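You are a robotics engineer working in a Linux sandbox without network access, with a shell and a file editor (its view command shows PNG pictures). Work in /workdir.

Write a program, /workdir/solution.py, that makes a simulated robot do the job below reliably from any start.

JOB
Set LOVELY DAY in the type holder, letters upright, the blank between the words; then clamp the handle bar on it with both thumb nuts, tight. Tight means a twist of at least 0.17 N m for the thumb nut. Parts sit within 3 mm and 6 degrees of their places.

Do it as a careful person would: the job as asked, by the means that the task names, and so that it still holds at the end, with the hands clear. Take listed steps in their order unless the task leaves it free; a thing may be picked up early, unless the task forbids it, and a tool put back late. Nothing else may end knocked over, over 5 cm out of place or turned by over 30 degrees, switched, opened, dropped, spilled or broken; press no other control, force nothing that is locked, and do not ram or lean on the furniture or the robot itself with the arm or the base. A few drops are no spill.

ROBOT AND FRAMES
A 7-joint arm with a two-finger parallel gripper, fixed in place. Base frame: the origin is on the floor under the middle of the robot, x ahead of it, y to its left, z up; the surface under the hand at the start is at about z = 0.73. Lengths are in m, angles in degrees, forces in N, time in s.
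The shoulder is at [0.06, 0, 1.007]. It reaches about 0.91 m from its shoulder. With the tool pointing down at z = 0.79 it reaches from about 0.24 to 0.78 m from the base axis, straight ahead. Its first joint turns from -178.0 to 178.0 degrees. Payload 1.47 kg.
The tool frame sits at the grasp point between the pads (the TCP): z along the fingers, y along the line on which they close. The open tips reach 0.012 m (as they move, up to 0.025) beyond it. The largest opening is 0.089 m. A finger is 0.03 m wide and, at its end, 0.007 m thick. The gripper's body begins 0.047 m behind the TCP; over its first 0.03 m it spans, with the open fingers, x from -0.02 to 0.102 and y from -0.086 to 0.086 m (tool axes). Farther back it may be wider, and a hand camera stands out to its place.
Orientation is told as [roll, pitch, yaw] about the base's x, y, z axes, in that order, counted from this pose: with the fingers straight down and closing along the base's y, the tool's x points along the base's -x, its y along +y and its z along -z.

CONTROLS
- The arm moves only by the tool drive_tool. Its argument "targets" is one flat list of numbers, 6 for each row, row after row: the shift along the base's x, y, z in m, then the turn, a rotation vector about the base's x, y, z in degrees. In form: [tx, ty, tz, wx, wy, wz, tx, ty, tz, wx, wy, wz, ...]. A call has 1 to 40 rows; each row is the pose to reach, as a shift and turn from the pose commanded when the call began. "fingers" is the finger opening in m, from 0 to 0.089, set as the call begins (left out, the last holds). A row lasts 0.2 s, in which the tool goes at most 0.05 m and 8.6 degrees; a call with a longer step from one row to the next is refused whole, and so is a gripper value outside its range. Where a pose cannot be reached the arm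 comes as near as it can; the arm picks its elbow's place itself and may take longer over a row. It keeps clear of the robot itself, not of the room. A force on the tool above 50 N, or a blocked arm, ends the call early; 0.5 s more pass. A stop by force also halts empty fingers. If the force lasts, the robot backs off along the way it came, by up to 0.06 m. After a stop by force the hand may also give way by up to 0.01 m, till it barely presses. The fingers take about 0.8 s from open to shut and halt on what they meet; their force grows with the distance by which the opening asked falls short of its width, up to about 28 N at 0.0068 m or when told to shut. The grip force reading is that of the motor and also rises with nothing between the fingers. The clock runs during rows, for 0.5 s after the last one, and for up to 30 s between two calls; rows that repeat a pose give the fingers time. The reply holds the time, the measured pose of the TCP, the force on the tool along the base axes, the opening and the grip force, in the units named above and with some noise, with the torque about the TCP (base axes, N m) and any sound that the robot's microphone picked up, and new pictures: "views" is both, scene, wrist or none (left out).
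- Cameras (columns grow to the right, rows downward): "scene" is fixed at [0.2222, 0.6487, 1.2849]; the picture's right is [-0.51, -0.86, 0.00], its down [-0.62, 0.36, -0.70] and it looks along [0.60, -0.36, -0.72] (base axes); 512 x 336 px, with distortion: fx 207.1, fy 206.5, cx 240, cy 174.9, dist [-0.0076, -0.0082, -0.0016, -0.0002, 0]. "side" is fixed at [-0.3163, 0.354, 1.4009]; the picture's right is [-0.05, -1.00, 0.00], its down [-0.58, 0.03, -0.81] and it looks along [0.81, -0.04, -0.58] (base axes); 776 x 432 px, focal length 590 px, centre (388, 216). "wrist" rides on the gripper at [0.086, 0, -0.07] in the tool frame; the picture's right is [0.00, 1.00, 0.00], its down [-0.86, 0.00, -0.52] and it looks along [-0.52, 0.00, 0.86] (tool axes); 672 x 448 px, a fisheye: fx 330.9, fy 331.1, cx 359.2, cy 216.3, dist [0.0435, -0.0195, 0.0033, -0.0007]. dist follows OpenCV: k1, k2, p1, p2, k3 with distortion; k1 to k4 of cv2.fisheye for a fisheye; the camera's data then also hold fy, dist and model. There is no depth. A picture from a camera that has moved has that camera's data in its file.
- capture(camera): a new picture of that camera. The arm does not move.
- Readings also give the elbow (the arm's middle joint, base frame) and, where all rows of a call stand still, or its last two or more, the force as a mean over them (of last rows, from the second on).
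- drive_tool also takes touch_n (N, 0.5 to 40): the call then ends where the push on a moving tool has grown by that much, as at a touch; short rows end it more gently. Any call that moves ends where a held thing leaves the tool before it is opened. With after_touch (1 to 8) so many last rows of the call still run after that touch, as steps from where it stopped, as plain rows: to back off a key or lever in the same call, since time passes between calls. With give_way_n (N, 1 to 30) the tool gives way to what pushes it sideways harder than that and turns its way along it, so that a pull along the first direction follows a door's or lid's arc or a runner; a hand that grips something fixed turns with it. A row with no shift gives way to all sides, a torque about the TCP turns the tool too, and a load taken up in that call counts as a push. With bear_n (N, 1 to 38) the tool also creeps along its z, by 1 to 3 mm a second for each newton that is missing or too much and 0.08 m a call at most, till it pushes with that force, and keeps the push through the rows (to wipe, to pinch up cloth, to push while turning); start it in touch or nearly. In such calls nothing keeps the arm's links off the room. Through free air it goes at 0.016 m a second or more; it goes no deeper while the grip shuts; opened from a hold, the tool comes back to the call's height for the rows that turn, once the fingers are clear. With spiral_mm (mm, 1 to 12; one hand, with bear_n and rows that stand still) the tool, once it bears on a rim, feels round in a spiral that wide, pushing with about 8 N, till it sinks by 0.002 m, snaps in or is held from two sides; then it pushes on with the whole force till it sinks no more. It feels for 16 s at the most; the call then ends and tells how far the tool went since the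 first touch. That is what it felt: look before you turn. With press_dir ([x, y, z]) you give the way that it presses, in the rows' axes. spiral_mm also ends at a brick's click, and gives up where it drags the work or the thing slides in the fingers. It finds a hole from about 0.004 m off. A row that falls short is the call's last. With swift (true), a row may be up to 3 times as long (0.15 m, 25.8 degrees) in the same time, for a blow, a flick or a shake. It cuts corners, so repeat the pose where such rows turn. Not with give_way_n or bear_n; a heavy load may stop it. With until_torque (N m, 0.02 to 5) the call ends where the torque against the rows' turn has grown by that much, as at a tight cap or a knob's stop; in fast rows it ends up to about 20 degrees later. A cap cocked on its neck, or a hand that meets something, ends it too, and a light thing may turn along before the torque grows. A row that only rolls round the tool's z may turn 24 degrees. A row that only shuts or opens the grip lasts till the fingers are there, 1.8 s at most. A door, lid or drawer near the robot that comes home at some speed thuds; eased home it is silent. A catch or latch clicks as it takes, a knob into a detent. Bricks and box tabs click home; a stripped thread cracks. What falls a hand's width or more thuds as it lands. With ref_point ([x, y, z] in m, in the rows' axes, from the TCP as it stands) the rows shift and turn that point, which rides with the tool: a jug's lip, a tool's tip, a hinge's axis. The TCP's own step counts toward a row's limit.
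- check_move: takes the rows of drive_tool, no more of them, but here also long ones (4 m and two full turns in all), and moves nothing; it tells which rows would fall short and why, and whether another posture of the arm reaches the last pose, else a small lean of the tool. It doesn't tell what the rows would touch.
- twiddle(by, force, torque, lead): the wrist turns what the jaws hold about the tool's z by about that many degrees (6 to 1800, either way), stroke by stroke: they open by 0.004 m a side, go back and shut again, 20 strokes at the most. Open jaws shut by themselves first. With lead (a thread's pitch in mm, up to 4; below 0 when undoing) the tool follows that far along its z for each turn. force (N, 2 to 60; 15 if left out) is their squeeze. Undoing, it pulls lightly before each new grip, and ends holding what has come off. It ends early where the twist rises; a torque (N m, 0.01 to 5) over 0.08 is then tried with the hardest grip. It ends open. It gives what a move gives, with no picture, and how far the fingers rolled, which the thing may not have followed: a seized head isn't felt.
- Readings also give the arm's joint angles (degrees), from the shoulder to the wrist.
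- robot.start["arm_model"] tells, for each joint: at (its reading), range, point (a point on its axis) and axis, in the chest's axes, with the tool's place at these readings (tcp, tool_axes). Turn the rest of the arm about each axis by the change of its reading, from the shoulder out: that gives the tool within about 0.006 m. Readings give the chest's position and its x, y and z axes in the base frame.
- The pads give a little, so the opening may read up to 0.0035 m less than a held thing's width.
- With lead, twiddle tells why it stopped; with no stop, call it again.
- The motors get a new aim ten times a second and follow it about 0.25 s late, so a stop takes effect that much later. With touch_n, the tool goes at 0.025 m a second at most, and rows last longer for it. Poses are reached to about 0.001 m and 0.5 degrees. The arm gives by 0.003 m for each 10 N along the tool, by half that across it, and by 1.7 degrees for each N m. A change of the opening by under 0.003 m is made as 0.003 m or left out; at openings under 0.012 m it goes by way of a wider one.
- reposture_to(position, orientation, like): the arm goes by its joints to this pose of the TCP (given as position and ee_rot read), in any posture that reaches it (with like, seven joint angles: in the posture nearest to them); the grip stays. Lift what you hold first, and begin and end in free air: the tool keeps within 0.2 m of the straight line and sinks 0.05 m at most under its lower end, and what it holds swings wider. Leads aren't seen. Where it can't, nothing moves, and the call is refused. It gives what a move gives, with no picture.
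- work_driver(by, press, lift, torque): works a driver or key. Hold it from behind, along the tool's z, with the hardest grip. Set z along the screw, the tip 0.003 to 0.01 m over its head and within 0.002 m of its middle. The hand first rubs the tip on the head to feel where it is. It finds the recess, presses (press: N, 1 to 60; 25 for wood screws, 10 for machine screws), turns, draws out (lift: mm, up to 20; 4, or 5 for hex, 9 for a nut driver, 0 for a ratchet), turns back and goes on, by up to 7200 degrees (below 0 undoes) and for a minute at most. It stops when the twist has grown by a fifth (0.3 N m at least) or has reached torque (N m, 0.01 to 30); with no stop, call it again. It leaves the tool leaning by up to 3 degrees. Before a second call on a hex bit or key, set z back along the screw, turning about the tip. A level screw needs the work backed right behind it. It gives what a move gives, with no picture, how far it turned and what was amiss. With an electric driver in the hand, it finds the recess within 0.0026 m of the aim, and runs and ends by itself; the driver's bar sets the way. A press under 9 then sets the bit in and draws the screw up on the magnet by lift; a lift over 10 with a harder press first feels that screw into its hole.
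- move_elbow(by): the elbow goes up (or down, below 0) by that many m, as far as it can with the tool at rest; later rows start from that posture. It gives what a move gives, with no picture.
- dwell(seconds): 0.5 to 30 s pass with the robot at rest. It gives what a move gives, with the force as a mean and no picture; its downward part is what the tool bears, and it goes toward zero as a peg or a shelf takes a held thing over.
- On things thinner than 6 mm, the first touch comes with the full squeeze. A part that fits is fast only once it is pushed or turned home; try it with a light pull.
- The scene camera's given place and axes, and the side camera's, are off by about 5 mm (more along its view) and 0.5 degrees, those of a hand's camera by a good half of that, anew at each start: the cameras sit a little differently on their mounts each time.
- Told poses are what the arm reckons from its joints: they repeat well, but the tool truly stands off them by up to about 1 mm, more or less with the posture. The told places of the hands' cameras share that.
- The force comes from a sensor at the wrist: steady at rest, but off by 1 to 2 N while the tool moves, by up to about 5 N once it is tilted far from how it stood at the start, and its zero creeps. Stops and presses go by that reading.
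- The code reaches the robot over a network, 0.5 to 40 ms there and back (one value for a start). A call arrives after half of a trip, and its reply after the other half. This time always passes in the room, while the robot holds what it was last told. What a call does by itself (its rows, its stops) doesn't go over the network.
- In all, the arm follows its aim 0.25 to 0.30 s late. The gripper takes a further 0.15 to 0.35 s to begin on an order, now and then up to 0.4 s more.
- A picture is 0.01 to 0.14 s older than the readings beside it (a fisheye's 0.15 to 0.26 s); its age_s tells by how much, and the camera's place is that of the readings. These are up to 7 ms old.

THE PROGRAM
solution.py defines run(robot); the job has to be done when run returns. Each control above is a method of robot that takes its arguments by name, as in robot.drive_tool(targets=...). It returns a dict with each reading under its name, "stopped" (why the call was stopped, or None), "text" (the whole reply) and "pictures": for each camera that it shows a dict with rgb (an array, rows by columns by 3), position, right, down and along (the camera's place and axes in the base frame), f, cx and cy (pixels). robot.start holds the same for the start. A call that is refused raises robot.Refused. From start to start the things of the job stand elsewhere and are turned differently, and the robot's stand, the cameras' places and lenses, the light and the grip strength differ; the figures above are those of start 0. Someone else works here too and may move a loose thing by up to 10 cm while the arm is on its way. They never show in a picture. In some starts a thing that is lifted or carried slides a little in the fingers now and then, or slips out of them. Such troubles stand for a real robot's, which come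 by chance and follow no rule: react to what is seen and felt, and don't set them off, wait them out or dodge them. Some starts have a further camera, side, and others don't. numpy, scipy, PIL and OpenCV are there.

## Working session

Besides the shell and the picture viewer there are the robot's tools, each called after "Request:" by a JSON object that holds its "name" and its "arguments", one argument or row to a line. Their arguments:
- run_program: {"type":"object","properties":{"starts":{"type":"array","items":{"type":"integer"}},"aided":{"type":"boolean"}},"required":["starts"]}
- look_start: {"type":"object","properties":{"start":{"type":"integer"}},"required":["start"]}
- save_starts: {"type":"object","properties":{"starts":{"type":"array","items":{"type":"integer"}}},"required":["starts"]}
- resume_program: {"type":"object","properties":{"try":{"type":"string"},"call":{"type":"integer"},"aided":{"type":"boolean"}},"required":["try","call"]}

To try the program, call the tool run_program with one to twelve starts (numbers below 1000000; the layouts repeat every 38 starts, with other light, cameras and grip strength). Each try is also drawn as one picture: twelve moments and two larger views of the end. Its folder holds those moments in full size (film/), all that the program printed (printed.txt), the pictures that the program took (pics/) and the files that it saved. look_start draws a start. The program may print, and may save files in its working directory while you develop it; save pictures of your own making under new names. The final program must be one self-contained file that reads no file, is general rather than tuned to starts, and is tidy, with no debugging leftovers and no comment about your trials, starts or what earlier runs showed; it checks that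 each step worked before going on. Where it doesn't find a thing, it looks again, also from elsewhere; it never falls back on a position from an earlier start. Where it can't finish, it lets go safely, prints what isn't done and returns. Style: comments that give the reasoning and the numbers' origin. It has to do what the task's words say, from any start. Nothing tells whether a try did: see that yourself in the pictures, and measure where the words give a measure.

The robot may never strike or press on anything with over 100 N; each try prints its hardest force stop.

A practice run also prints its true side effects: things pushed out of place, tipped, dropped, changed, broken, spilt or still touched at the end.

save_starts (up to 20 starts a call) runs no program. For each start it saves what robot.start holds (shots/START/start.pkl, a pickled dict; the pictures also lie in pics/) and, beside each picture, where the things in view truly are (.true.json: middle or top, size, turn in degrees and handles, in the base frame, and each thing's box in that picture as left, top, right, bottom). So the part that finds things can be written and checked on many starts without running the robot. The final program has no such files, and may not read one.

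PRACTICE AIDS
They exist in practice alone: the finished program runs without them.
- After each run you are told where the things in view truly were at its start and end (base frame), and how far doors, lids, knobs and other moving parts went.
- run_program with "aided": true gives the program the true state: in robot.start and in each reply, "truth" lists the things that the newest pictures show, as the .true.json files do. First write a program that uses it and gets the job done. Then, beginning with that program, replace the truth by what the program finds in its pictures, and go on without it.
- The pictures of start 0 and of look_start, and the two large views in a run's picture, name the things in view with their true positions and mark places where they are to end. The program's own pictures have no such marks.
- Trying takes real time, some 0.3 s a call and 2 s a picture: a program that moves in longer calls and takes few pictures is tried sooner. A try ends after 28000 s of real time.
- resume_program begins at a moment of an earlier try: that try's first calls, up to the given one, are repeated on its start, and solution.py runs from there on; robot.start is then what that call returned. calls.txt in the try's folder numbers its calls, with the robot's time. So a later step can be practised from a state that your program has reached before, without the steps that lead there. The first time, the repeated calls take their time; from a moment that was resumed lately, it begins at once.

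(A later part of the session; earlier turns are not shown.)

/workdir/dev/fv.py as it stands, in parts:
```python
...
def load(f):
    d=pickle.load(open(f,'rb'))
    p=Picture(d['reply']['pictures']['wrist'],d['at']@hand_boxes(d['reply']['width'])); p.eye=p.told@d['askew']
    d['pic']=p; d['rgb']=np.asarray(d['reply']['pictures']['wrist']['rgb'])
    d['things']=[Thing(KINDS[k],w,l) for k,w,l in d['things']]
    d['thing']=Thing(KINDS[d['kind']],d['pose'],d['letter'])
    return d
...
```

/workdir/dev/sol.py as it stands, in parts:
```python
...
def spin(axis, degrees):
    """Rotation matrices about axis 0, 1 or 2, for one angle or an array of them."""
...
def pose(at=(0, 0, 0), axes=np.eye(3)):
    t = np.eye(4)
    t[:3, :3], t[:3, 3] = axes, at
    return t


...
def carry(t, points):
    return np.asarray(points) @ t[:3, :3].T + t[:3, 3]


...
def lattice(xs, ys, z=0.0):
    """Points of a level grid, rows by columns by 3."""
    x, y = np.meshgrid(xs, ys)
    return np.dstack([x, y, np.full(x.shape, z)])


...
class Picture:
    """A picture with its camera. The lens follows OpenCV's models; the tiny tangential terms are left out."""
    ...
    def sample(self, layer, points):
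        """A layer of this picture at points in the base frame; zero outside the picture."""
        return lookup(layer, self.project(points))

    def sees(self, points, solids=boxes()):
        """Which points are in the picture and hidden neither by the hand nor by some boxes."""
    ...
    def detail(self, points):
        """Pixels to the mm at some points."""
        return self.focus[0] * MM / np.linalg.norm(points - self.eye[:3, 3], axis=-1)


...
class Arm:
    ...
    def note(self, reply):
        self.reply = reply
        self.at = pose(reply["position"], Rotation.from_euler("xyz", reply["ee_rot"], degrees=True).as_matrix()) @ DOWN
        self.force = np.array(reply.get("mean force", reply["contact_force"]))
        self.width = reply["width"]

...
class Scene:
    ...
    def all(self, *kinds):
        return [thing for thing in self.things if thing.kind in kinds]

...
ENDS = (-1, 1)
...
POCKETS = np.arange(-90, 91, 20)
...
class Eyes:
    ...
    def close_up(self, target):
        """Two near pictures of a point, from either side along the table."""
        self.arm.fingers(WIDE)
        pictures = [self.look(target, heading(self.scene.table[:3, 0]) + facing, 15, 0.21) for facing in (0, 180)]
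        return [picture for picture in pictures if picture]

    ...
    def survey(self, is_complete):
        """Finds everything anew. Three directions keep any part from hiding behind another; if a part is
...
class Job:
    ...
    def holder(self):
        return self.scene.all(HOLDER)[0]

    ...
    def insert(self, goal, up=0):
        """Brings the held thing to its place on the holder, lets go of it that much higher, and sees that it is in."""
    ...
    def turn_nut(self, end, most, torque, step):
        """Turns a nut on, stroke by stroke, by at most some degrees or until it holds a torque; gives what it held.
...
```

View /workdir/runs/050_start248/film.png

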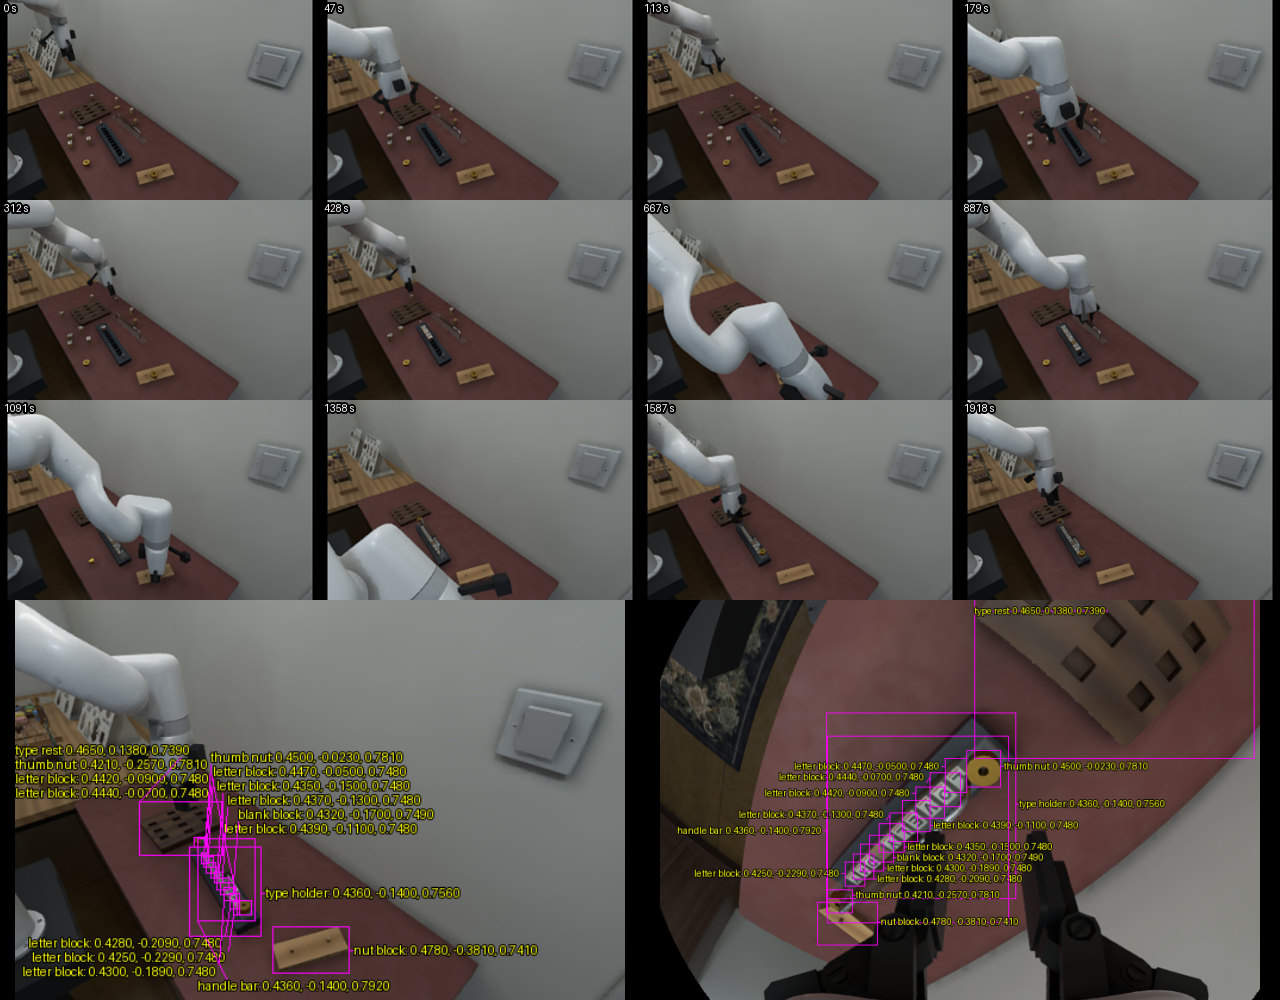

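```bash
cd /workdir && export OMP_NUM_THREADS=1 OPENBLAS_NUM_THREADS=1 && ls runs/050_start240/pics | tail -4 && cat > dev/spell.py <<'EOF'
import sys,glob,json,numpy as np,cv2
sys.path.insert(0,'/workdir/dev')
import sol
from PIL import Image
run=sys.argv[1]
rows=[]
for spec in sys.argv[2:]:
    s,x,y,a=spec.split(',');x,y,a=map(float,(x,y,a))
    H=sol.pose((x,y,0.7645),sol.spin(2,a))
    g=sol.carry(H,sol.lattice(np.arange(-140,140,0.45)*1e-3,np.arange(16,-16,-0.45)*1e-3))
    best=(-1,None,None)
    for f in sorted(glob.glob(f'runs/{run}_start{s}/pics/*_wrist.json'))[-70:]:
        d=json.load(open(f));d['rgb']=np.asarray(Image.open(f[:-5]+'.png').convert('RGB'))
        p=sol.Picture(d)
        pk=sol.carry(H,sol.lattice(np.r_[sol.POCKETS[:6],sol.POCKETS[7:]]*1e-3,[0]))[0]
        if not p.sees(pk).all(): continue
        im=p.sample(np.float32(d['rgb']),g)
        gy=im[...,1]/np.median(d['rgb'][...,1])
        sc=min(np.std(gy[18:53,int((140+k)/.45)-14:int((140+k)/.45)+14]) for k in np.r_[sol.POCKETS[:6],sol.POCKETS[7:]])*p.detail(pk).min()
        if sc>best[0]: best=(sc,im,f)
    im=best[1]; im=np.uint8(np.clip(im/np.percentile(im,99)*255,0,255)).copy()
    cv2.putText(im,s,(2,14),0,0.5,(255,255,0),1); rows.append(im)
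if len(rows)%2: rows.append(rows[0]*0)
h=len(rows)//2
Image.fromarray(np.hstack([np.vstack(rows[:h]),np.vstack(rows[h:])])).save(f'dev/spell_{run}.png')
EOF
python3 dev/spell.py 050 240,.471,.341,-48 241,.554,.315,-45 242,.619,.231,-52 243,.508,.247,-46 244,.357,.338,-94 245,.551,.138,8 246,.521,.223,-48 247,.538,.25,-42 248,.436,-.14,-97 249,.41,.318,1 250,.572,.071,-160 251,.588,.217,-44
```

```text
594_wrist.json
594_wrist.png
637_wrist.json
637_wrist.png
```

View /workdir/dev/spell_050.png

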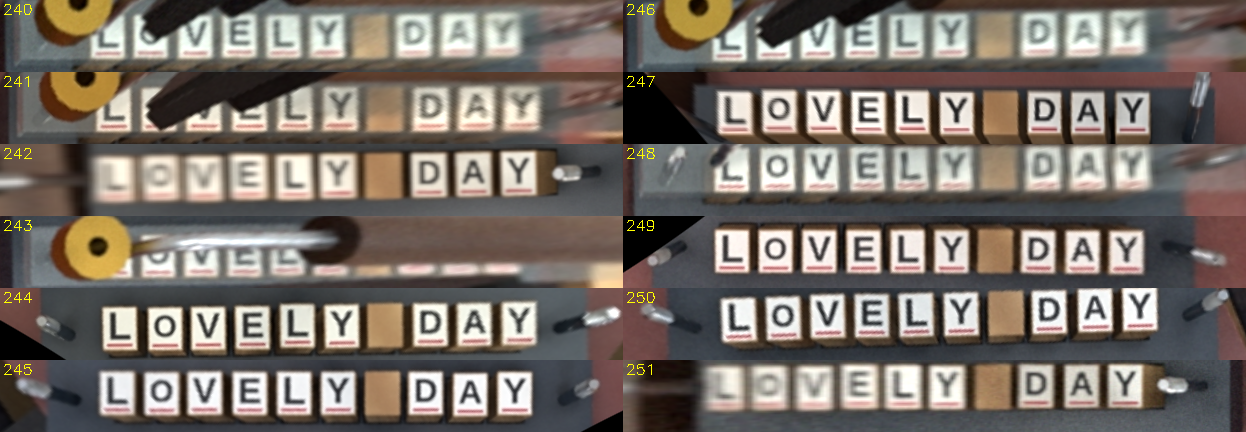

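Request:
{"name": "run_program", "arguments": {
  "starts": [252,253,254,255,256,257,258,259,260,261,262,263],
  "aided": false
}}

```text
start 252: the program ran to its end; ended at 949 s after 613 calls; force stops 0; side effects: none; picture: runs/051_start252/film.png
truly, at the start (base frame, m): type holder middle [0.399, -0.146, 0.756], turned -21.0 degrees; letter block middle [0.628, -0.117, 0.747], turned 78.0 degrees; letter block middle [0.339, 0.062, 0.747], turned 43.0 degrees; letter block middle [0.336, -0.043, 0.747], turned -178.0 degrees; blank block middle [0.316, 0.163, 0.745], turned -120.0 degrees; letter block middle [0.653, -0.038, 0.747], turned 152.0 degrees; letter block middle [0.577, 0.27, 0.747], turned 129.0 degrees; letter block middle [0.446, -0.273, 0.747], turned 41.0 degrees; letter block middle [0.507, 0.016, 0.747], turned 170.0 degrees; letter block middle [0.639, 0.246, 0.747], turned -54.0 degrees; letter block middle [0.402, -0.007, 0.747], turned -170.0 degrees; handle bar middle [0.575, -0.095, 0.757], turned -90.0 degrees; thumb nut middle [0.443, -0.36, 0.738], turned 50.0 degrees; thumb nut middle [0.59, -0.304, 0.738], turned -159.0 degrees; type rest middle [0.465, 0.138, 0.739], turned -90.0 degrees; nut block middle [0.361, -0.366, 0.741], turned -114.0 degrees
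truly, at the end (base frame, m): type holder middle [0.398, -0.147, 0.756], turned -22.0 degrees; letter block middle [0.463, -0.173, 0.748], turned -22.0 degrees; letter block middle [0.407, -0.151, 0.748], turned -22.0 degrees; letter block middle [0.37, -0.136, 0.748], turned -22.0 degrees; blank block middle [0.426, -0.159, 0.749], turned 158.0 degrees; letter block middle [0.389, -0.144, 0.748], turned -22.0 degrees; letter block middle [0.444, -0.166, 0.748], turned -22.0 degrees; letter block middle [0.333, -0.121, 0.748], turned -22.0 degrees; letter block middle [0.482, -0.181, 0.748], turned -22.0 degrees; letter block middle [0.352, -0.129, 0.748], turned -22.0 degrees; letter block middle [0.314, -0.114, 0.748], turned -22.0 degrees; handle bar middle [0.399, -0.147, 0.792], turned 158.0 degrees; thumb nut middle [0.508, -0.191, 0.781], turned 17.0 degrees; thumb nut middle [0.288, -0.104, 0.781], turned -94.0 degrees; nut block middle [0.361, -0.366, 0.741], turned -114.0 degrees; type rest middle [0.465, 0.138, 0.739], turned -90.0 degrees
Done: the type is set and clamped.

start 253: the program ran to its end; ended at 941 s after 597 calls; force stops 0; side effects: none; picture: runs/051_start253/film.png
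truly, at the start (base frame, m): type holder middle [0.403, 0.298, 0.756], turned 92.0 degrees; letter block middle [0.257, 0.359, 0.747], turned 9.0 degrees; letter block middle [0.215, 0.454, 0.747], turned 138.0 degrees; letter block middle [0.544, 0.502, 0.747], turned -110.0 degrees; blank block middle [0.206, 0.648, 0.745], turned -45.0 degrees; letter block middle [0.132, 0.54, 0.747], turned -13.0 degrees; letter block middle [0.13, 0.471, 0.747], turned -179.0 degrees; letter block middle [0.426, 0.545, 0.747], turned 128.0 degrees; letter block middle [0.244, 0.409, 0.74], turned -39.0 degrees; letter block middle [0.397, 0.521, 0.747], turned -59.0 degrees; letter block middle [0.312, 0.698, 0.747], turned 31.0 degrees; handle bar middle [0.517, 0.408, 0.757], turned -43.0 degrees; thumb nut middle [0.719, 0.21, 0.738], turned -173.0 degrees; thumb nut middle [0.458, 0.118, 0.75], turned 104.0 degrees; type rest middle [0.281, 0.552, 0.739], turned -46.0 degrees
truly, at the end (base frame, m): type holder middle [0.4, 0.296, 0.756], turned 91.0 degrees; letter block middle [0.401, 0.226, 0.748], turned -89.0 degrees; letter block middle [0.4, 0.286, 0.748], turned -90.0 degrees; letter block middle [0.4, 0.326, 0.748], turned -90.0 degrees; blank block middle [0.401, 0.267, 0.749], turned 90.0 degrees; letter block middle [0.4, 0.386, 0.748], turned -90.0 degrees; letter block middle [0.401, 0.246, 0.748], turned -89.0 degrees; letter block middle [0.4, 0.366, 0.748], turned -89.0 degrees; letter block middle [0.402, 0.207, 0.748], turned -89.0 degrees; letter block middle [0.4, 0.347, 0.748], turned -89.0 degrees; letter block middle [0.4, 0.306, 0.748], turned -90.0 degrees; handle bar middle [0.401, 0.296, 0.792], turned -89.0 degrees; thumb nut middle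 [0.399, 0.414, 0.781], turned -20.0 degrees; thumb nut middle [0.402, 0.178, 0.781], turned -6.0 degrees; type rest middle [0.281, 0.552, 0.739], turned -46.0 degrees; nut block middle [0.513, 0.132, 0.741], turned -64.0 degrees
truly, parts that move: light switch rocker turns from -7 (shut) to 7 (open) degrees: 7 at the start, 7 to 7 on the way, 7 at the end
Done: the type is set and clamped.

start 254: the program ran to its end; ended at 1600 s after 941 calls; force stops 0; side effects: none; picture: runs/051_start254/film.png
truly, at the start (base frame, m): type holder middle [0.547, 0.063, 0.756], turned -43.0 degrees; letter block middle [0.604, 0.307, 0.747], turned -33.0 degrees; letter block middle [0.422, 0.602, 0.747], turned -164.0 degrees; letter block middle [0.642, 0.416, 0.747], turned -138.0 degrees; blank block middle [0.365, 0.241, 0.745], turned 66.0 degrees; letter block middle [0.211, 0.454, 0.747], turned 78.0 degrees; letter block middle [0.604, 0.445, 0.747], turned 103.0 degrees; letter block middle [0.504, 0.369, 0.747], turned 17.0 degrees; letter block middle [0.507, 0.506, 0.747], turned 19.0 degrees; letter block middle [0.413, 0.267, 0.747], turned 107.0 degrees; letter block middle [0.218, 0.369, 0.747], turned -106.0 degrees; handle bar middle [0.571, 0.198, 0.757], turned 129.0 degrees; thumb nut middle [0.733, 0.185, 0.738], turned -132.0 degrees; thumb nut middle [0.767, 0.261, 0.738], turned -154.0 degrees; type rest middle [0.373, 0.426, 0.739], turned -45.0 degrees
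truly, at the end (base frame, m): type holder middle [0.547, 0.063, 0.756], turned -43.0 degrees; letter block middle [0.598, 0.016, 0.748], turned -44.0 degrees; letter block middle [0.554, 0.057, 0.748], turned -44.0 degrees; letter block middle [0.525, 0.084, 0.748], turned -43.0 degrees; blank block middle [0.569, 0.043, 0.749], turned 137.0 degrees; letter block middle [0.481, 0.125, 0.748], turned -43.0 degrees; letter block middle [0.583, 0.029, 0.748], turned -43.0 degrees; letter block middle [0.496, 0.111, 0.748], turned -43.0 degrees; letter block middle [0.613, 0.002, 0.748], turned -45.0 degrees; letter block middle [0.511, 0.098, 0.748], turned -43.0 degrees; letter block middle [0.54, 0.071, 0.748], turned -43.0 degrees; handle bar middle [0.547, 0.064, 0.792], turned -43.0 degrees; thumb nut middle [0.461, 0.144, 0.781], turned 54.0 degrees; thumb nut middle [0.633, -0.017, 0.781], turned 166.0 degrees; nut block middle [0.709, 0.09, 0.741], turned -45.0 degrees; type rest middle [0.373, 0.426, 0.739], turned -45.0 degrees
truly, parts that move: light switch rocker turns from -7 (shut) to 7 (open) degrees: 7 at the start, 7 to 7 on the way, 7 at the end
Mishap: the held thing left the tool.
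Mishap: the held thing left the tool.
Mishap: the arm finds no way through the air.
Mishap: the held thing left the tool.
Done: the type is set and clamped.

start 255: the program ran to its end; ended at 872 s after 580 calls; force stops 0; side effects: none; picture: runs/051_start255/film.png
truly, at the start (base frame, m): type holder middle [0.384, 0.22, 0.756], turned 144.0 degrees; letter block middle [0.198, 0.366, 0.747], turned -6.0 degrees; letter block middle [0.283, 0.676, 0.747], turned -106.0 degrees; letter block middle [0.238, 0.331, 0.747], turned 133.0 degrees; blank block middle [0.435, 0.575, 0.745], turned 81.0 degrees; letter block middle [0.206, 0.595, 0.747], turned -74.0 degrees; letter block middle [0.507, 0.225, 0.747], turned -166.0 degrees; letter block middle [0.439, 0.306, 0.747], turned -108.0 degrees; letter block middle [0.489, 0.477, 0.747], turned -49.0 degrees; letter block middle [0.472, 0.417, 0.747], turned 89.0 degrees; letter block middle [0.369, 0.376, 0.747], turned -86.0 degrees; handle bar middle [0.602, 0.351, 0.757], turned -176.0 degrees; thumb nut middle [0.532, 0.086, 0.738], turned -88.0 degrees; thumb nut middle [0.549, 0.174, 0.738], turned -33.0 degrees; nut block middle [0.638, 0.161, 0.741], turned -45.0 degrees
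truly, at the end (base frame, m): type holder middle [0.383, 0.218, 0.756], turned 144.0 degrees; letter block middle [0.44, 0.177, 0.748], turned -36.0 degrees; letter block middle [0.456, 0.165, 0.748], turned -36.0 degrees; letter block middle [0.359, 0.235, 0.748], turned -36.0 degrees; blank block middle [0.408, 0.2, 0.749], turned 144.0 degrees; letter block middle [0.311, 0.272, 0.748], turned -37.0 degrees; letter block middle [0.424, 0.188, 0.748], turned -36.0 degrees; letter block middle [0.327, 0.259, 0.748], turned -37.0 degrees; letter block middle [0.391, 0.212, 0.748], turned -37.0 degrees; letter block middle [0.343, 0.248, 0.748], turned -37.0 degrees; letter block middle [0.375, 0.224, 0.748], turned -37.0 degrees; handle bar middle [0.384, 0.219, 0.792], turned -36.0 degrees; thumb nut middle [0.479, 0.148, 0.781], turned 8.0 degrees; thumb nut middle [0.288, 0.288, 0.781], turned -58.0 degrees; type rest middle [0.302, 0.497, 0.739], turned -45.0 degrees; nut block middle [0.638, 0.161, 0.741], turned -45.0 degrees
truly, parts that move: light switch rocker turns from -7 (shut) to 7 (open) degrees: 7 at the start, 7 to 7 on the way, 7 at the end
Done: the type is set and clamped.

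start 256: the program ran to its end; ended at 985 s after 624 calls; force stops 0; side effects: none; picture: runs/051_start256/film.png
truly, at the start (base frame, m): type holder middle [0.458, -0.107, 0.756], turned -90.0 degrees; letter block middle [0.301, -0.074, 0.747], turned 37.0 degrees; letter block middle [0.64, 0.228, 0.747], turned 144.0 degrees; letter block middle [0.363, 0.076, 0.747], turned 70.0 degrees; blank block middle [0.344, 0.31, 0.745], turned -29.0 degrees; letter block middle [0.415, 0.308, 0.747], turned -14.0 degrees; letter block middle [0.307, -0.121, 0.747], turned 135.0 degrees; letter block middle [0.643, 0.014, 0.747], turned -40.0 degrees; letter block middle [0.358, -0.066, 0.747], turned 19.0 degrees; letter block middle [0.492, 0.313, 0.747], turned -108.0 degrees; letter block middle [0.525, -0.014, 0.747], turned 6.0 degrees; handle bar middle [0.589, -0.02, 0.757], turned 96.0 degrees; thumb nut middle [0.579, -0.339, 0.738], turned 172.0 degrees; thumb nut middle [0.535, -0.223, 0.738], turned -145.0 degrees; type rest middle [0.465, 0.187, 0.739], turned -90.0 degrees
truly, at the end (base frame, m): type holder middle [0.457, -0.108, 0.756], turned -91.0 degrees; letter block middle [0.457, -0.178, 0.748], turned -91.0 degrees; letter block middle [0.457, -0.198, 0.748], turned -91.0 degrees; letter block middle [0.458, -0.078, 0.748], turned -91.0 degrees; blank block middle [0.457, -0.138, 0.749], turned 90.0 degrees; letter block middle [0.458, -0.098, 0.748], turned -91.0 degrees; letter block middle [0.457, -0.158, 0.748], turned -91.0 degrees; letter block middle [0.458, -0.038, 0.748], turned -91.0 degrees; letter block middle [0.457, -0.118, 0.748], turned -90.0 degrees; letter block middle [0.458, -0.058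, 0.748], turned -92.0 degrees; letter block middle [0.459, -0.018, 0.748], turned -91.0 degrees; handle bar middle [0.458, -0.107, 0.792], turned 89.0 degrees; thumb nut middle [0.459, 0.01, 0.781], turned 160.0 degrees; thumb nut middle [0.456, -0.226, 0.781], turned 68.0 degrees; type rest middle [0.465, 0.187, 0.739], turned -90.0 degrees; nut block middle [0.465, -0.288, 0.741], turned -90.0 degrees
Mishap: the blank block is no longer where it was.
Done: the type is set and clamped.

start 257: the program ran to its end; ended at 953 s after 615 calls; force stops 0; side effects: none; picture: runs/051_start257/film.png
truly, at the start (base frame, m): type holder middle [0.299, 0.293, 0.756], turned 130.0 degrees; letter block middle [0.339, 0.655, 0.747], turned 132.0 degrees; letter block middle [0.444, 0.447, 0.747], turned -56.0 degrees; letter block middle [0.443, 0.318, 0.747], turned 95.0 degrees; blank block middle [0.174, 0.417, 0.745], turned -42.0 degrees; letter block middle [0.173, 0.517, 0.747], turned -117.0 degrees; letter block middle [0.393, 0.422, 0.747], turned 147.0 degrees; letter block middle [0.443, 0.153, 0.747], turned -36.0 degrees; letter block middle [0.259, 0.66, 0.747], turned 105.0 degrees; letter block middle [0.538, 0.426, 0.747], turned 127.0 degrees; letter block middle [0.371, 0.322, 0.747], turned -30.0 degrees; handle bar middle [0.593, 0.262, 0.757], turned -141.0 degrees; thumb nut middle [0.474, 0.234, 0.738], turned -114.0 degrees; thumb nut middle [0.518, 0.313, 0.738], turned -97.0 degrees; nut block middle [0.638, 0.161, 0.741], turned -45.0 degrees
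truly, at the end (base frame, m): type holder middle [0.297, 0.293, 0.756], turned 131.0 degrees; letter block middle [0.342, 0.24, 0.748], turned -49.0 degrees; letter block middle [0.304, 0.285, 0.748], turned -49.0 degrees; letter block middle [0.277, 0.316, 0.748], turned -50.0 degrees; blank block middle [0.316, 0.27, 0.749], turned 131.0 degrees; letter block middle [0.238, 0.361, 0.748], turned -49.0 degrees; letter block middle [0.329, 0.255, 0.748], turned -49.0 degrees; letter block middle [0.252, 0.346, 0.748], turned -50.0 degrees; letter block middle [0.356, 0.225, 0.748], turned -49.0 degrees; letter block middle [0.265, 0.331, 0.748], turned -49.0 degrees; letter block middle [0.29, 0.3, 0.748], turned -49.0 degrees; handle bar middle [0.298, 0.293, 0.792], turned 131.0 degrees; thumb nut middle [0.22, 0.382, 0.782], turned 31.0 degrees; thumb nut middle [0.374, 0.203, 0.781], turned -54.0 degrees; type rest middle [0.302, 0.497, 0.739], turned -45.0 degrees
truly, parts that move: light switch rocker turns from -7 (shut) to 7 (open) degrees: 7 at the start, 7 to 7 on the way, 7 at the end
Done: the type is set and clamped.

start 258: the program ran to its end; ended at 1474 s after 913 calls; force stops 0; side effects: none; picture: runs/051_start258/film.png
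truly, at the start (base frame, m): type holder middle [0.584, 0.165, 0.756], turned -51.0 degrees; letter block middle [0.649, 0.374, 0.747], turned 66.0 degrees; letter block middle [0.545, 0.052, 0.747], turned 57.0 degrees; letter block middle [0.285, 0.458, 0.738], turned 130.0 degrees; blank block middle [0.415, 0.566, 0.745], turned -167.0 degrees; letter block middle [0.414, 0.189, 0.747], turned 26.0 degrees; letter block middle [0.543, 0.504, 0.747], turned 153.0 degrees; letter block middle [0.609, 0.438, 0.747], turned -148.0 degrees; letter block middle [0.245, 0.412, 0.747], turned 12.0 degrees; letter block middle [0.459, 0.533, 0.747], turned 164.0 degrees; letter block middle [0.582, 0.368, 0.747], turned 2.0 degrees; handle bar middle [0.64, 0.24, 0.757], turned -46.0 degrees; thumb nut middle [0.505, 0.112, 0.738], turned 24.0 degrees; thumb nut middle [0.777, 0.045, 0.738], turned -53.0 degrees; type rest middle [0.397, 0.405, 0.739], turned -44.0 degrees
truly, at the end (base frame, m): type holder middle [0.584, 0.164, 0.756], turned -52.0 degrees; letter block middle [0.628, 0.109, 0.748], turned -52.0 degrees; letter block middle [0.64, 0.093, 0.748], turned -52.0 degrees; letter block middle [0.566, 0.187, 0.748], turned -52.0 degrees; blank block middle [0.603, 0.14, 0.749], turned 128.0 degrees; letter block middle [0.578, 0.172, 0.748], turned -52.0 degrees; letter block middle [0.615, 0.125, 0.748], turned -52.0 degrees; letter block middle [0.541, 0.218, 0.748], turned -52.0 degrees; letter block middle [0.59, 0.156, 0.748], turned -52.0 degrees; letter block middle [0.554, 0.203, 0.748], turned -52.0 degrees; letter block middle [0.529, 0.235, 0.748], turned -52.0 degrees; handle bar middle [0.585, 0.164, 0.792], turned -52.0 degrees; thumb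 nut middle [0.512, 0.257, 0.781], turned -132.0 degrees; thumb nut middle [0.657, 0.071, 0.781], turned -7.0 degrees; type rest middle [0.397, 0.405, 0.739], turned -44.0 degrees; nut block middle [0.724, -0.003, 0.741], turned -15.0 degrees
Mishap: the held thing left the tool.
Mishap: the blank block is not in the fingers.
Done: the type is set and clamped.

start 259: the program ran to its end; ended at 1231 s after 739 calls; force stops 0; side effects: none; picture: runs/051_start259/film.png
truly, at the start (base frame, m): type holder middle [0.475, 0.317, 0.756], turned -57.0 degrees; letter block middle [0.332, 0.732, 0.747], turned -122.0 degrees; letter block middle [0.231, 0.69, 0.747], turned 140.0 degrees; letter block middle [0.479, 0.451, 0.747], turned 67.0 degrees; blank block middle [0.327, 0.632, 0.745], turned 55.0 degrees; letter block middle [0.433, 0.496, 0.747], turned -97.0 degrees; letter block middle [0.162, 0.65, 0.747], turned 30.0 degrees; letter block middle [0.316, 0.403, 0.747], turned -56.0 degrees; letter block middle [0.522, 0.537, 0.747], turned 174.0 degrees; letter block middle [0.415, 0.62, 0.747], turned 167.0 degrees; letter block middle [0.481, 0.512, 0.747], turned -39.0 degrees; handle bar middle [0.695, 0.321, 0.757], turned 123.0 degrees; thumb nut middle [0.384, 0.254, 0.738], turned 116.0 degrees; thumb nut middle [0.449, 0.142, 0.738], turned -55.0 degrees; nut block middle [0.603, 0.196, 0.741], turned -45.0 degrees
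truly, at the end (base frame, m): type holder middle [0.474, 0.316, 0.756], turned -58.0 degrees; letter block middle [0.512, 0.257, 0.748], turned -57.0 degrees; letter block middle [0.48, 0.308, 0.748], turned -58.0 degrees; letter block middle [0.458, 0.342, 0.748], turned -57.0 degrees; blank block middle [0.49, 0.291, 0.749], turned -58.0 degrees; letter block middle [0.426, 0.392, 0.748], turned -58.0 degrees; letter block middle [0.501, 0.274, 0.748], turned -57.0 degrees; letter block middle [0.437, 0.375, 0.748], turned -57.0 degrees; letter block middle [0.522, 0.24, 0.748], turned -58.0 degrees; letter block middle [0.448, 0.358, 0.748], turned -58.0 degrees; letter block middle [0.469, 0.324, 0.748], turned -57.0 degrees; handle bar middle [0.474, 0.317, 0.792], turned -58.0 degrees; thumb nut middle [0.411, 0.416, 0.781], turned 48.0 degrees; thumb nut middle [0.537, 0.216, 0.781], turned -127.0 degrees; type rest middle [0.267, 0.532, 0.739], turned -45.0 degrees; nut block middle [0.603, 0.196, 0.741], turned -45.0 degrees
truly, parts that move: light switch rocker turns from -7 (shut) to 7 (open) degrees: 7 at the start, 7 to 7 on the way, 7 at the end
Mishap: the thumb nut is not in the fingers.
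Mishap: the thumb nut does not go over the stud.
Done: the type is set and clamped.

start 260: the program ran to its end; ended at 930 s after 593 calls; force stops 0; side effects: none; picture: runs/051_start260/film.png
truly, at the start (base frame, m): type holder middle [0.523, 0.119, 0.756], turned -140.0 degrees; letter block middle [0.344, 0.199, 0.747], turned 48.0 degrees; letter block middle [0.139, 0.406, 0.747], turned -143.0 degrees; letter block middle [0.412, 0.536, 0.747], turned 3.0 degrees; blank block middle [0.196, 0.41, 0.745], turned 175.0 degrees; letter block middle [0.441, 0.292, 0.747], turned 106.0 degrees; letter block middle [0.327, 0.576, 0.747], turned 151.0 degrees; letter block middle [0.638, 0.375, 0.747], turned -161.0 degrees; letter block middle [0.447, 0.166, 0.747], turned -157.0 degrees; letter block middle [0.479, 0.255, 0.747], turned 100.0 degrees; letter block middle [0.379, 0.143, 0.747], turned -48.0 degrees; handle bar middle [0.595, 0.332, 0.757], turned -53.0 degrees; thumb nut middle [0.745, 0.112, 0.738], turned 125.0 degrees; thumb nut middle [0.549, 0.05, 0.738], turned 126.0 degrees; nut block middle [0.674, 0.055, 0.741], turned -45.0 degrees
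truly, at the end (base frame, m): type holder middle [0.521, 0.121, 0.756], turned -141.0 degrees; letter block middle [0.467, 0.076, 0.748], turned -141.0 degrees; letter block middle [0.452, 0.064, 0.748], turned -141.0 degrees; letter block middle [0.544, 0.14, 0.748], turned -141.0 degrees; blank block middle [0.498, 0.102, 0.749], turned 39.0 degrees; letter block middle [0.591, 0.177, 0.748], turned -141.0 degrees; letter block middle [0.483, 0.089, 0.748], turned -141.0 degrees; letter block middle [0.576, 0.165, 0.748], turned -141.0 degrees; letter block middle [0.514, 0.115, 0.748], turned -141.0 degrees; letter block middle [0.56, 0.152, 0.748], turned -140.0 degrees; letter block middle [0.529, 0.127, 0.748], turned -140.0 degrees; handle bar middle [0.522, 0.12, 0.792], turned 39.0 degrees; thumb nut middle [0.613, 0.195, 0.781], turned -35.0 degrees; thumb nut middle [0.43, 0.046, 0.781], turned 91.0 degrees; nut block middle [0.674, 0.055, 0.741], turned -45.0 degrees; type rest middle [0.338, 0.391, 0.739], turned -45.0 degrees
truly, parts that move: light switch rocker turns from -7 (shut) to 7 (open) degrees: 7 at the start, 7 to 7 on the way, 7 at the end
Done: the type is set and clamped.

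start 261: the program ran to its end; ended at 1135 s after 702 calls; force stops 0; side effects: none; picture: runs/051_start261/film.png
truly, at the start (base frame, m): type holder middle [0.518, 0.352, 0.756], turned -45.0 degrees; letter block middle [0.395, 0.306, 0.747], turned 20.0 degrees; letter block middle [0.373, 0.353, 0.747], turned 36.0 degrees; letter block middle [0.199, 0.582, 0.747], turned -99.0 degrees; blank block middle [0.289, 0.681, 0.745], turned 125.0 degrees; letter block middle [0.41, 0.451, 0.747], turned -50.0 degrees; letter block middle [0.55, 0.552, 0.747], turned -66.0 degrees; letter block middle [0.537, 0.241, 0.747], turned -104.0 degrees; letter block middle [0.245, 0.398, 0.747], turned 170.0 degrees; letter block middle [0.277, 0.366, 0.747], turned 60.0 degrees; letter block middle [0.401, 0.393, 0.747], turned -47.0 degrees; handle bar middle [0.607, 0.434, 0.757], turned -45.0 degrees; thumb nut middle [0.561, 0.201, 0.738], turned 153.0 degrees; thumb nut middle [0.631, 0.505, 0.738], turned -44.0 degrees; type rest middle [0.338, 0.532, 0.739], turned -45.0 degrees
truly, at the end (base frame, m): type holder middle [0.517, 0.35, 0.756], turned -45.0 degrees; letter block middle [0.566, 0.301, 0.748], turned -45.0 degrees; letter block middle [0.581, 0.287, 0.748], turned -45.0 degrees; letter block middle [0.495, 0.371, 0.748], turned -45.0 degrees; blank block middle [0.538, 0.329, 0.749], turned 136.0 degrees; letter block middle [0.51, 0.357, 0.748], turned -45.0 degrees; letter block middle [0.552, 0.315, 0.748], turned -45.0 degrees; letter block middle [0.467, 0.4, 0.748], turned -44.0 degrees; letter block middle [0.524, 0.343, 0.748], turned -45.0 degrees; letter block middle [0.481, 0.385, 0.748], turned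 -45.0 degrees; letter block middle [0.453, 0.414, 0.748], turned -45.0 degrees; handle bar middle [0.517, 0.351, 0.792], turned 135.0 degrees; thumb nut middle [0.433, 0.433, 0.781], turned 137.0 degrees; thumb nut middle [0.6, 0.267, 0.781], turned -97.0 degrees; type rest middle [0.338, 0.532, 0.739], turned -45.0 degrees; nut block middle [0.674, 0.196, 0.741], turned -45.0 degrees
truly, parts that move: light switch rocker turns from -7 (shut) to 7 (open) degrees: 7 at the start, 7 to 7 on the way, 7 at the end
Mishap: the letter block is not in the fingers.
Mishap: the handle bar is not in the fingers.
Done: the type is set and clamped.

start 262: the program ran to its end; ended at 916 s after 594 calls; force stops 0; side effects: none; picture: runs/051_start262/film.png
truly, at the start (base frame, m): type holder middle [0.412, 0.215, 0.756], turned 161.0 degrees; letter block middle [0.23, 0.589, 0.747], turned -158.0 degrees; letter block middle [0.161, 0.361, 0.747], turned 142.0 degrees; letter block middle [0.4, 0.52, 0.747], turned -70.0 degrees; blank block middle [0.452, 0.356, 0.745], turned 64.0 degrees; letter block middle [0.581, 0.387, 0.747], turned 106.0 degrees; letter block middle [0.423, 0.572, 0.747], turned 49.0 degrees; letter block middle [0.625, 0.363, 0.747], turned -75.0 degrees; letter block middle [0.451, 0.494, 0.747], turned -125.0 degrees; letter block middle [0.068, 0.428, 0.747], turned -106.0 degrees; letter block middle [0.541, 0.449, 0.747], turned -150.0 degrees; handle bar middle [0.529, 0.362, 0.757], turned -45.0 degrees; thumb nut middle [0.648, 0.082, 0.738], turned -58.0 degrees; thumb nut middle [0.716, 0.156, 0.738], turned -169.0 degrees; nut block middle [0.603, 0.126, 0.741], turned -45.0 degrees; type rest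 middle [0.267, 0.461, 0.739], turned -45.0 degrees
truly, at the end (base frame, m): type holder middle [0.411, 0.214, 0.756], turned 161.0 degrees; letter block middle [0.477, 0.191, 0.748], turned -19.0 degrees; letter block middle [0.421, 0.211, 0.748], turned -18.0 degrees; letter block middle [0.383, 0.223, 0.748], turned -19.0 degrees; blank block middle [0.44, 0.204, 0.749], turned -19.0 degrees; letter block middle [0.402, 0.217, 0.748], turned -19.0 degrees; letter block middle [0.459, 0.197, 0.748], turned -19.0 degrees; letter block middle [0.345, 0.236, 0.748], turned -19.0 degrees; letter block middle [0.497, 0.184, 0.748], turned -19.0 degrees; letter block middle [0.364, 0.23, 0.748], turned -19.0 degrees; letter block middle [0.327, 0.243, 0.748], turned -19.0 degrees; handle bar middle [0.411, 0.215, 0.792], turned 161.0 degrees; thumb nut middle [0.523, 0.175, 0.781], turned 165.0 degrees; thumb nut middle [0.3, 0.252, 0.781], turned 107.0 degrees; type rest middle [0.267, 0.461, 0.739], turned -45.0 degrees; nut block middle [0.603, 0.126, 0.741], turned -45.0 degrees
truly, parts that move: light switch rocker turns from -7 (shut) to 7 (open) degrees: 7 at the start, 7 to 7 on the way, 7 at the end
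Done: the type is set and clamped.

start 263: the program ran to its end; ended at 998 s after 646 calls; force stops 0; side effects: none; picture: runs/051_start263/film.png
truly, at the start (base frame, m): type holder middle [0.523, 0.27, 0.756], turned 30.0 degrees; letter block middle [0.315, 0.496, 0.74], turned 88.0 degrees; letter block middle [0.522, 0.564, 0.747], turned -29.0 degrees; letter block middle [0.593, 0.146, 0.747], turned -128.0 degrees; blank block middle [0.46, 0.576, 0.745], turned 169.0 degrees; letter block middle [0.568, 0.453, 0.747], turned 42.0 degrees; letter block middle [0.342, 0.569, 0.747], turned 56.0 degrees; letter block middle [0.761, 0.378, 0.747], turned 88.0 degrees; letter block middle [0.37, 0.294, 0.747], turned 125.0 degrees; letter block middle [0.3, 0.594, 0.747], turned 70.0 degrees; letter block middle [0.638, 0.227, 0.747], turned -121.0 degrees; handle bar middle [0.705, 0.332, 0.757], turned -47.0 degrees; thumb nut middle [0.71, 0.242, 0.738], turned -49.0 degrees; thumb nut middle [0.681, 0.465, 0.738], turned -65.0 degrees
truly, at the end (base frame, m): type holder middle [0.523, 0.269, 0.756], turned 29.0 degrees; letter block middle [0.462, 0.235, 0.748], turned -151.0 degrees; letter block middle [0.444, 0.226, 0.748], turned -151.0 degrees; letter block middle [0.55, 0.283, 0.748], turned -151.0 degrees; blank block middle [0.497, 0.255, 0.749], turned -151.0 degrees; letter block middle [0.532, 0.274, 0.748], turned -151.0 degrees; letter block middle [0.479, 0.245, 0.748], turned -152.0 degrees; letter block middle [0.585, 0.303, 0.748], turned -151.0 degrees; letter block middle [0.515, 0.264, 0.748], turned -151.0 degrees; letter block middle [0.567, 0.293, 0.748], turned -151.0 degrees; letter block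 middle [0.602, 0.313, 0.748], turned -151.0 degrees; handle bar middle [0.524, 0.269, 0.792], turned -151.0 degrees; thumb nut middle [0.626, 0.326, 0.781], turned 137.0 degrees; thumb nut middle [0.419, 0.213, 0.781], turned 76.0 degrees; type rest middle [0.415, 0.429, 0.739], turned -37.0 degrees; nut block middle [0.744, 0.126, 0.741], turned -45.0 degrees
truly, parts that move: light switch rocker turns from -7 (shut) to 7 (open) degrees: 7 at the start, 7 to 7 on the way, 7 at the end
Done: the type is set and clamped.
```

```bash
cd /workdir; tail -5 runs/051_start257/calls.txt | cut -c1-300; for s in 229 230 231 233 234 237 238 239; do echo $s; grep -A1 "TURNED" runs/049_start$s/trace.txt | grep twists | tail -3 | cut -c15-260; done
```

```text
611 948.6 s drive_tool
612 949.4 s drive_tool
613 951.0 s drive_tool
614 952.3 s drive_tool
615 953.4 s drive_tool
229
 -0 3 6 5 3 6 4 4 3 4 5 7 6 -1 7 8 7 9 8 9 8 9 11 11 9 10 -1 12 11 12 17 13 13 15 19 15 18 17 23 0 16 21 20 25 23 23 21 22 24 25 24 27 1 34
 -0 35 17 15 3 0 17 35
 0 31 31
230
 -1 3 4 4 3 5 5 4 5 6 6 6 7 -1 4 8 7 8 10 8 10 10 13 12 14 12 -1 13 12 13 15 16 15 17 18 19 18 18 18 -3 17 17 20 21 22 23 20 24
 2 6 -4 33 33
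 -2 -8 19 24 21 33
231
 1 3 4 0 2 2 1 3 2 4 -1 4 4 4 3 6 6 9 8 8 -0 10 10 9 10 11 8 3 -6 7 -1 13 7 4 -6 9 13 11 11 14 -1 7 1 9 12 16 15 16 15 18 -0 6 -2 14 16 15 18 20 21 20 -0 6 -2 17 18 21 18 23 19 25 -2 4 -5 22 23 27 27
 -1 11 5 -3 26 24 16 10 5 -4 26
 -0 21 34 33
233
 -1 3 2 4 -0 3 1 4 6 4 3 4 4 -1 4 6 6 6 7 8 8 9 11 8 6 10 -1 11 11 13 13 15 16 14 16 15 15 14 21 -1 15 19 21 18 23 25 21 21 24 26
 -0 10 7 -10 26 37 32
 -1 14 3 -9 25 25
234
 1 4 7 8 5 6 7 7 6 6 6 2 7 2 8 9 9 14 9 10 11 12 13 9 14 13 1 13 9 17 14 17 15 18 18 24 21 19 21 3 21 19 20 25 22 23 24 29 24 31
 0 14 3 -10 21 29 24 11 6 -8 22 31
 2 14 1 -7 29 31
237
 0 4 4 4 4 5 6 7 6 7 6 5 8 -2 8 8 7 8 9 11 10 12 8 9 9 9 0 10 12 11 12 12 15 20 15 14 15 14 15 1 21 18 19 19 19 19 19 27 22 22 23 29
 -1 2 -5 29 35
 1 26 26 28 22 29
238
 -0 4 5 4 6 4 3 5 5 4 4 4 5 -0 8 11 9 12 9 9 10 10 12 11 12 11 -0 14 13 13 12 14 15 18 17 17 17 19 19 1 21 18 20 22 22 26 25 30 30
 0 32 23 13 4 -7 30
 -0 -2 -14 24 27 29
239
 -1 2 4 5 1 2 -1 4 3 3 4 5 7 -2 7 7 6 6 7 7 7 10 9 10 9 13 -2 11 11 11 16 15 16 13 18 16 17 16 18 -2 18 13 10 -0 -12 16 16 18 22 18 20 22 -2 25 20 23 24
 -1 7 -5 22 33 20 14 4 -6 17 33
 -2 9 1 -10 26 25
```

```bash
cd /workdir && cat dev/resume.py | head -40; grep -n "truth" dev/trace.py | head -20; python3 - <<'EOF'
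import json,glob
f=sorted(glob.glob('/workdir/shots/*/pics/*wrist.true.json'))[0]
d=json.load(open(f))
print(json.dumps([t for t in (d if isinstance(d,list) else d.get('things',d)) if 'nut' in json.dumps(t)][:2])[:900])
EOF
```

```text
"""dev: rebuild a Job in a resumed try from a saved fit of that try"""
import sys,pickle,glob,os; sys.path.insert(0,'/workdir/dev')
import importlib.util as u
sp=u.spec_from_file_location('devtrace','/workdir/dev/trace.py'); m=u.module_from_spec(sp); sp.loader.exec_module(m)
import sol
from sol import *
say=m.install(sol,keep=True)
KINDS={k.name:k for k in (LETTER,BLANK,NUT,HOLDER,BAR,REST,NUT_BLOCK)}
def job_at(robot,run,fit):
    R='/workdir/runs/%s/'%run
    st=pickle.load(open(R+'start.pkl' if os.path.exists(R+'start.pkl') else '/workdir/shots/3/start.pkl','rb'))
    st['chest position']=robot.start['chest position']
    class Rb:
        start=st
        def __getattr__(s,k): return getattr(robot,k)
    job=Job(Rb()); job.arm.note(robot.start); job.arm.aim=job.arm.at
    s=pickle.load(open(sorted(glob.glob(R+'survey*.pkl'))[0],'rb')); job.scene.set_table(s['table'],.013)
    d=pickle.load(open(R+'fit%03d.pkl'%fit,'rb')); job.eyes.askew=d['askew']
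    job.scene.things=[Thing(KINDS[k],w,l) for k,w,l in d['things']]
    if d['holding']:
        k=KINDS[d['holding'][0]]; job.hand.held=Thing(k,job.arm.at@d['grip'],d['holding'][1])
        job.hand.grasp=Grasp(0,d['grip'],{NUT:.024,BAR:.018}.get(k,round(job.arm.width*250)/250)); job.arm.load=d['load']
    return job
def truth(robot,*names):
    return [(t['centre'],t.get('yaw'),t.get('tilt')) for t in robot.capture(camera='wrist')['truth'] if t['name'] in names]
15:        tr=G['J'].arm.reply.get('truth')
70:        if h.held and s.arm.reply.get('truth'): say('   held',nm(h.held),err(h.held,s.arm.at@h.grasp.grip),'toolx',s.arm.at[:3,0])
[{"name": "thumb nut", "centre": [0.74, 0.194, 0.738], "size": [0.025, 0.025, 0.017], "yaw": -135.0, "tilt": 0, "foot_top_z": [0.73, 0.747], "box": [395, 310, 409, 323]}, {"name": "thumb nut", "centre": [0.607, 0.282, 0.738], "size": [0.025, 0.025, 0.017], "yaw": 85.0, "tilt": 0, "foot_top_z": [0.73, 0.747], "box": [455, 249, 473, 266]}]
```

Request:
{"name": "save_starts", "arguments": {
  "starts": [257]
}}

```text
shots/257: start.pkl, pics/000_scene.true.json, pics/000_wrist.true.json, pics/000_side.true.json
```

```bash
cd /workdir && cmp solution.py dev/sol_050.py && cmp dev/sol.py dev/sol_050.py && cat > solution.py <<'EOF'
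import sys,pickle; sys.path.insert(0,'/workdir/dev')
import sol
from sol import *
def nuts(robot):
    return [(t['centre'],t['yaw'],t['tilt']) for t in robot.capture(camera='wrist')['truth'] if t['name'] in ('thumb nut','handle bar')]
def run(robot):
    st=pickle.load(open('/workdir/shots/257/start.pkl','rb'))
    class Rb:
        start=st
        def __getattr__(s,k): return getattr(robot,k)
    job=Job(Rb()); job.arm.note(robot.start); job.arm.aim=job.arm.at; job.done=3
    job.eyes.survey(job.take_stock)
    log=[]; tw=job.twist
    def twist(n):
        v=tw(n); log.append(v); return v
    job.twist=twist
    for end in ENDS:
        job.eyes.close_up(job.holder.at); print('before',nuts(robot))
        log.clear(); held=job.turn_nut(end,200,0.19,step=2.5)
        print('end',end,'held %.2f'%held,'readings',np.round(np.array(log)-log[0],2))
        job.eyes.close_up(job.holder.at); print('after ',nuts(robot))
EOF
```

```text
(no output)
```

Request:
{"name": "resume_program", "arguments": {
  "try": "051_start257",
  "call": 615,
  "aided": true
}}

```text
start 257: the program crashed; ended at 1127 s after 85 calls; force stops 0; side effects: none; picture: runs/053_start257/film.png
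truly, at the start (base frame, m): type holder middle [0.299, 0.293, 0.756], turned 130.0 degrees; letter block middle [0.339, 0.655, 0.747], turned 132.0 degrees; letter block middle [0.444, 0.447, 0.747], turned -56.0 degrees; letter block middle [0.443, 0.318, 0.747], turned 95.0 degrees; blank block middle [0.174, 0.417, 0.745], turned -42.0 degrees; letter block middle [0.173, 0.517, 0.747], turned -117.0 degrees; letter block middle [0.393, 0.422, 0.747], turned 147.0 degrees; letter block middle [0.443, 0.153, 0.747], turned -36.0 degrees; letter block middle [0.259, 0.66, 0.747], turned 105.0 degrees; letter block middle [0.538, 0.426, 0.747], turned 127.0 degrees; letter block middle [0.371, 0.322, 0.747], turned -30.0 degrees; handle bar middle [0.593, 0.262, 0.757], turned -141.0 degrees; thumb nut middle [0.474, 0.234, 0.738], turned -114.0 degrees; thumb nut middle [0.518, 0.313, 0.738], turned -97.0 degrees; nut block middle [0.638, 0.161, 0.741], turned -45.0 degrees
truly, at the end (base frame, m): type holder middle [0.297, 0.293, 0.756], turned 131.0 degrees; letter block middle [0.342, 0.24, 0.748], turned -49.0 degrees; letter block middle [0.304, 0.285, 0.748], turned -49.0 degrees; letter block middle [0.277, 0.316, 0.748], turned -50.0 degrees; blank block middle [0.316, 0.27, 0.749], turned 131.0 degrees; letter block middle [0.238, 0.361, 0.748], turned -49.0 degrees; letter block middle [0.329, 0.255, 0.748], turned -49.0 degrees; letter block middle [0.252, 0.346, 0.748], turned -50.0 degrees; letter block middle [0.356, 0.225, 0.748], turned -49.0 degrees; letter block middle [0.265, 0.331, 0.748], turned -49.0 degrees; letter block middle [0.29, 0.3, 0.748], turned -49.0 degrees; handle bar middle [0.298, 0.293, 0.792], turned 131.0 degrees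; thumb nut middle [0.22, 0.382, 0.782], turned 31.0 degrees; thumb nut middle [0.374, 0.203, 0.781], turned -54.0 degrees; tall trunk card middle [-0.195, 0.749, 0.843], turned -45.0 degrees; type rest middle [0.302, 0.497, 0.739], turned -45.0 degrees
truly, parts that move: light switch rocker turns from -7 (shut) to 7 (open) degrees: 7 at the start, 7 to 7 on the way, 7 at the end
Traceback (most recent call last):
  File "solution.py", line 12, in run
    job.eyes.survey(job.take_stock)
    ~~~~~~~~~~~~~~~^^^^^^^^^^^^^^^^
  File "/workdir/dev/sol.py", line 1219, in survey
    raise Trouble("not all the parts are in sight")
sol.Trouble: not all the parts are in sight
```

```bash
cd /workdir && cp solution.py dev/x_tightcheck.py && cp dev/sol_050.py solution.py
```

```text
(no output)
```

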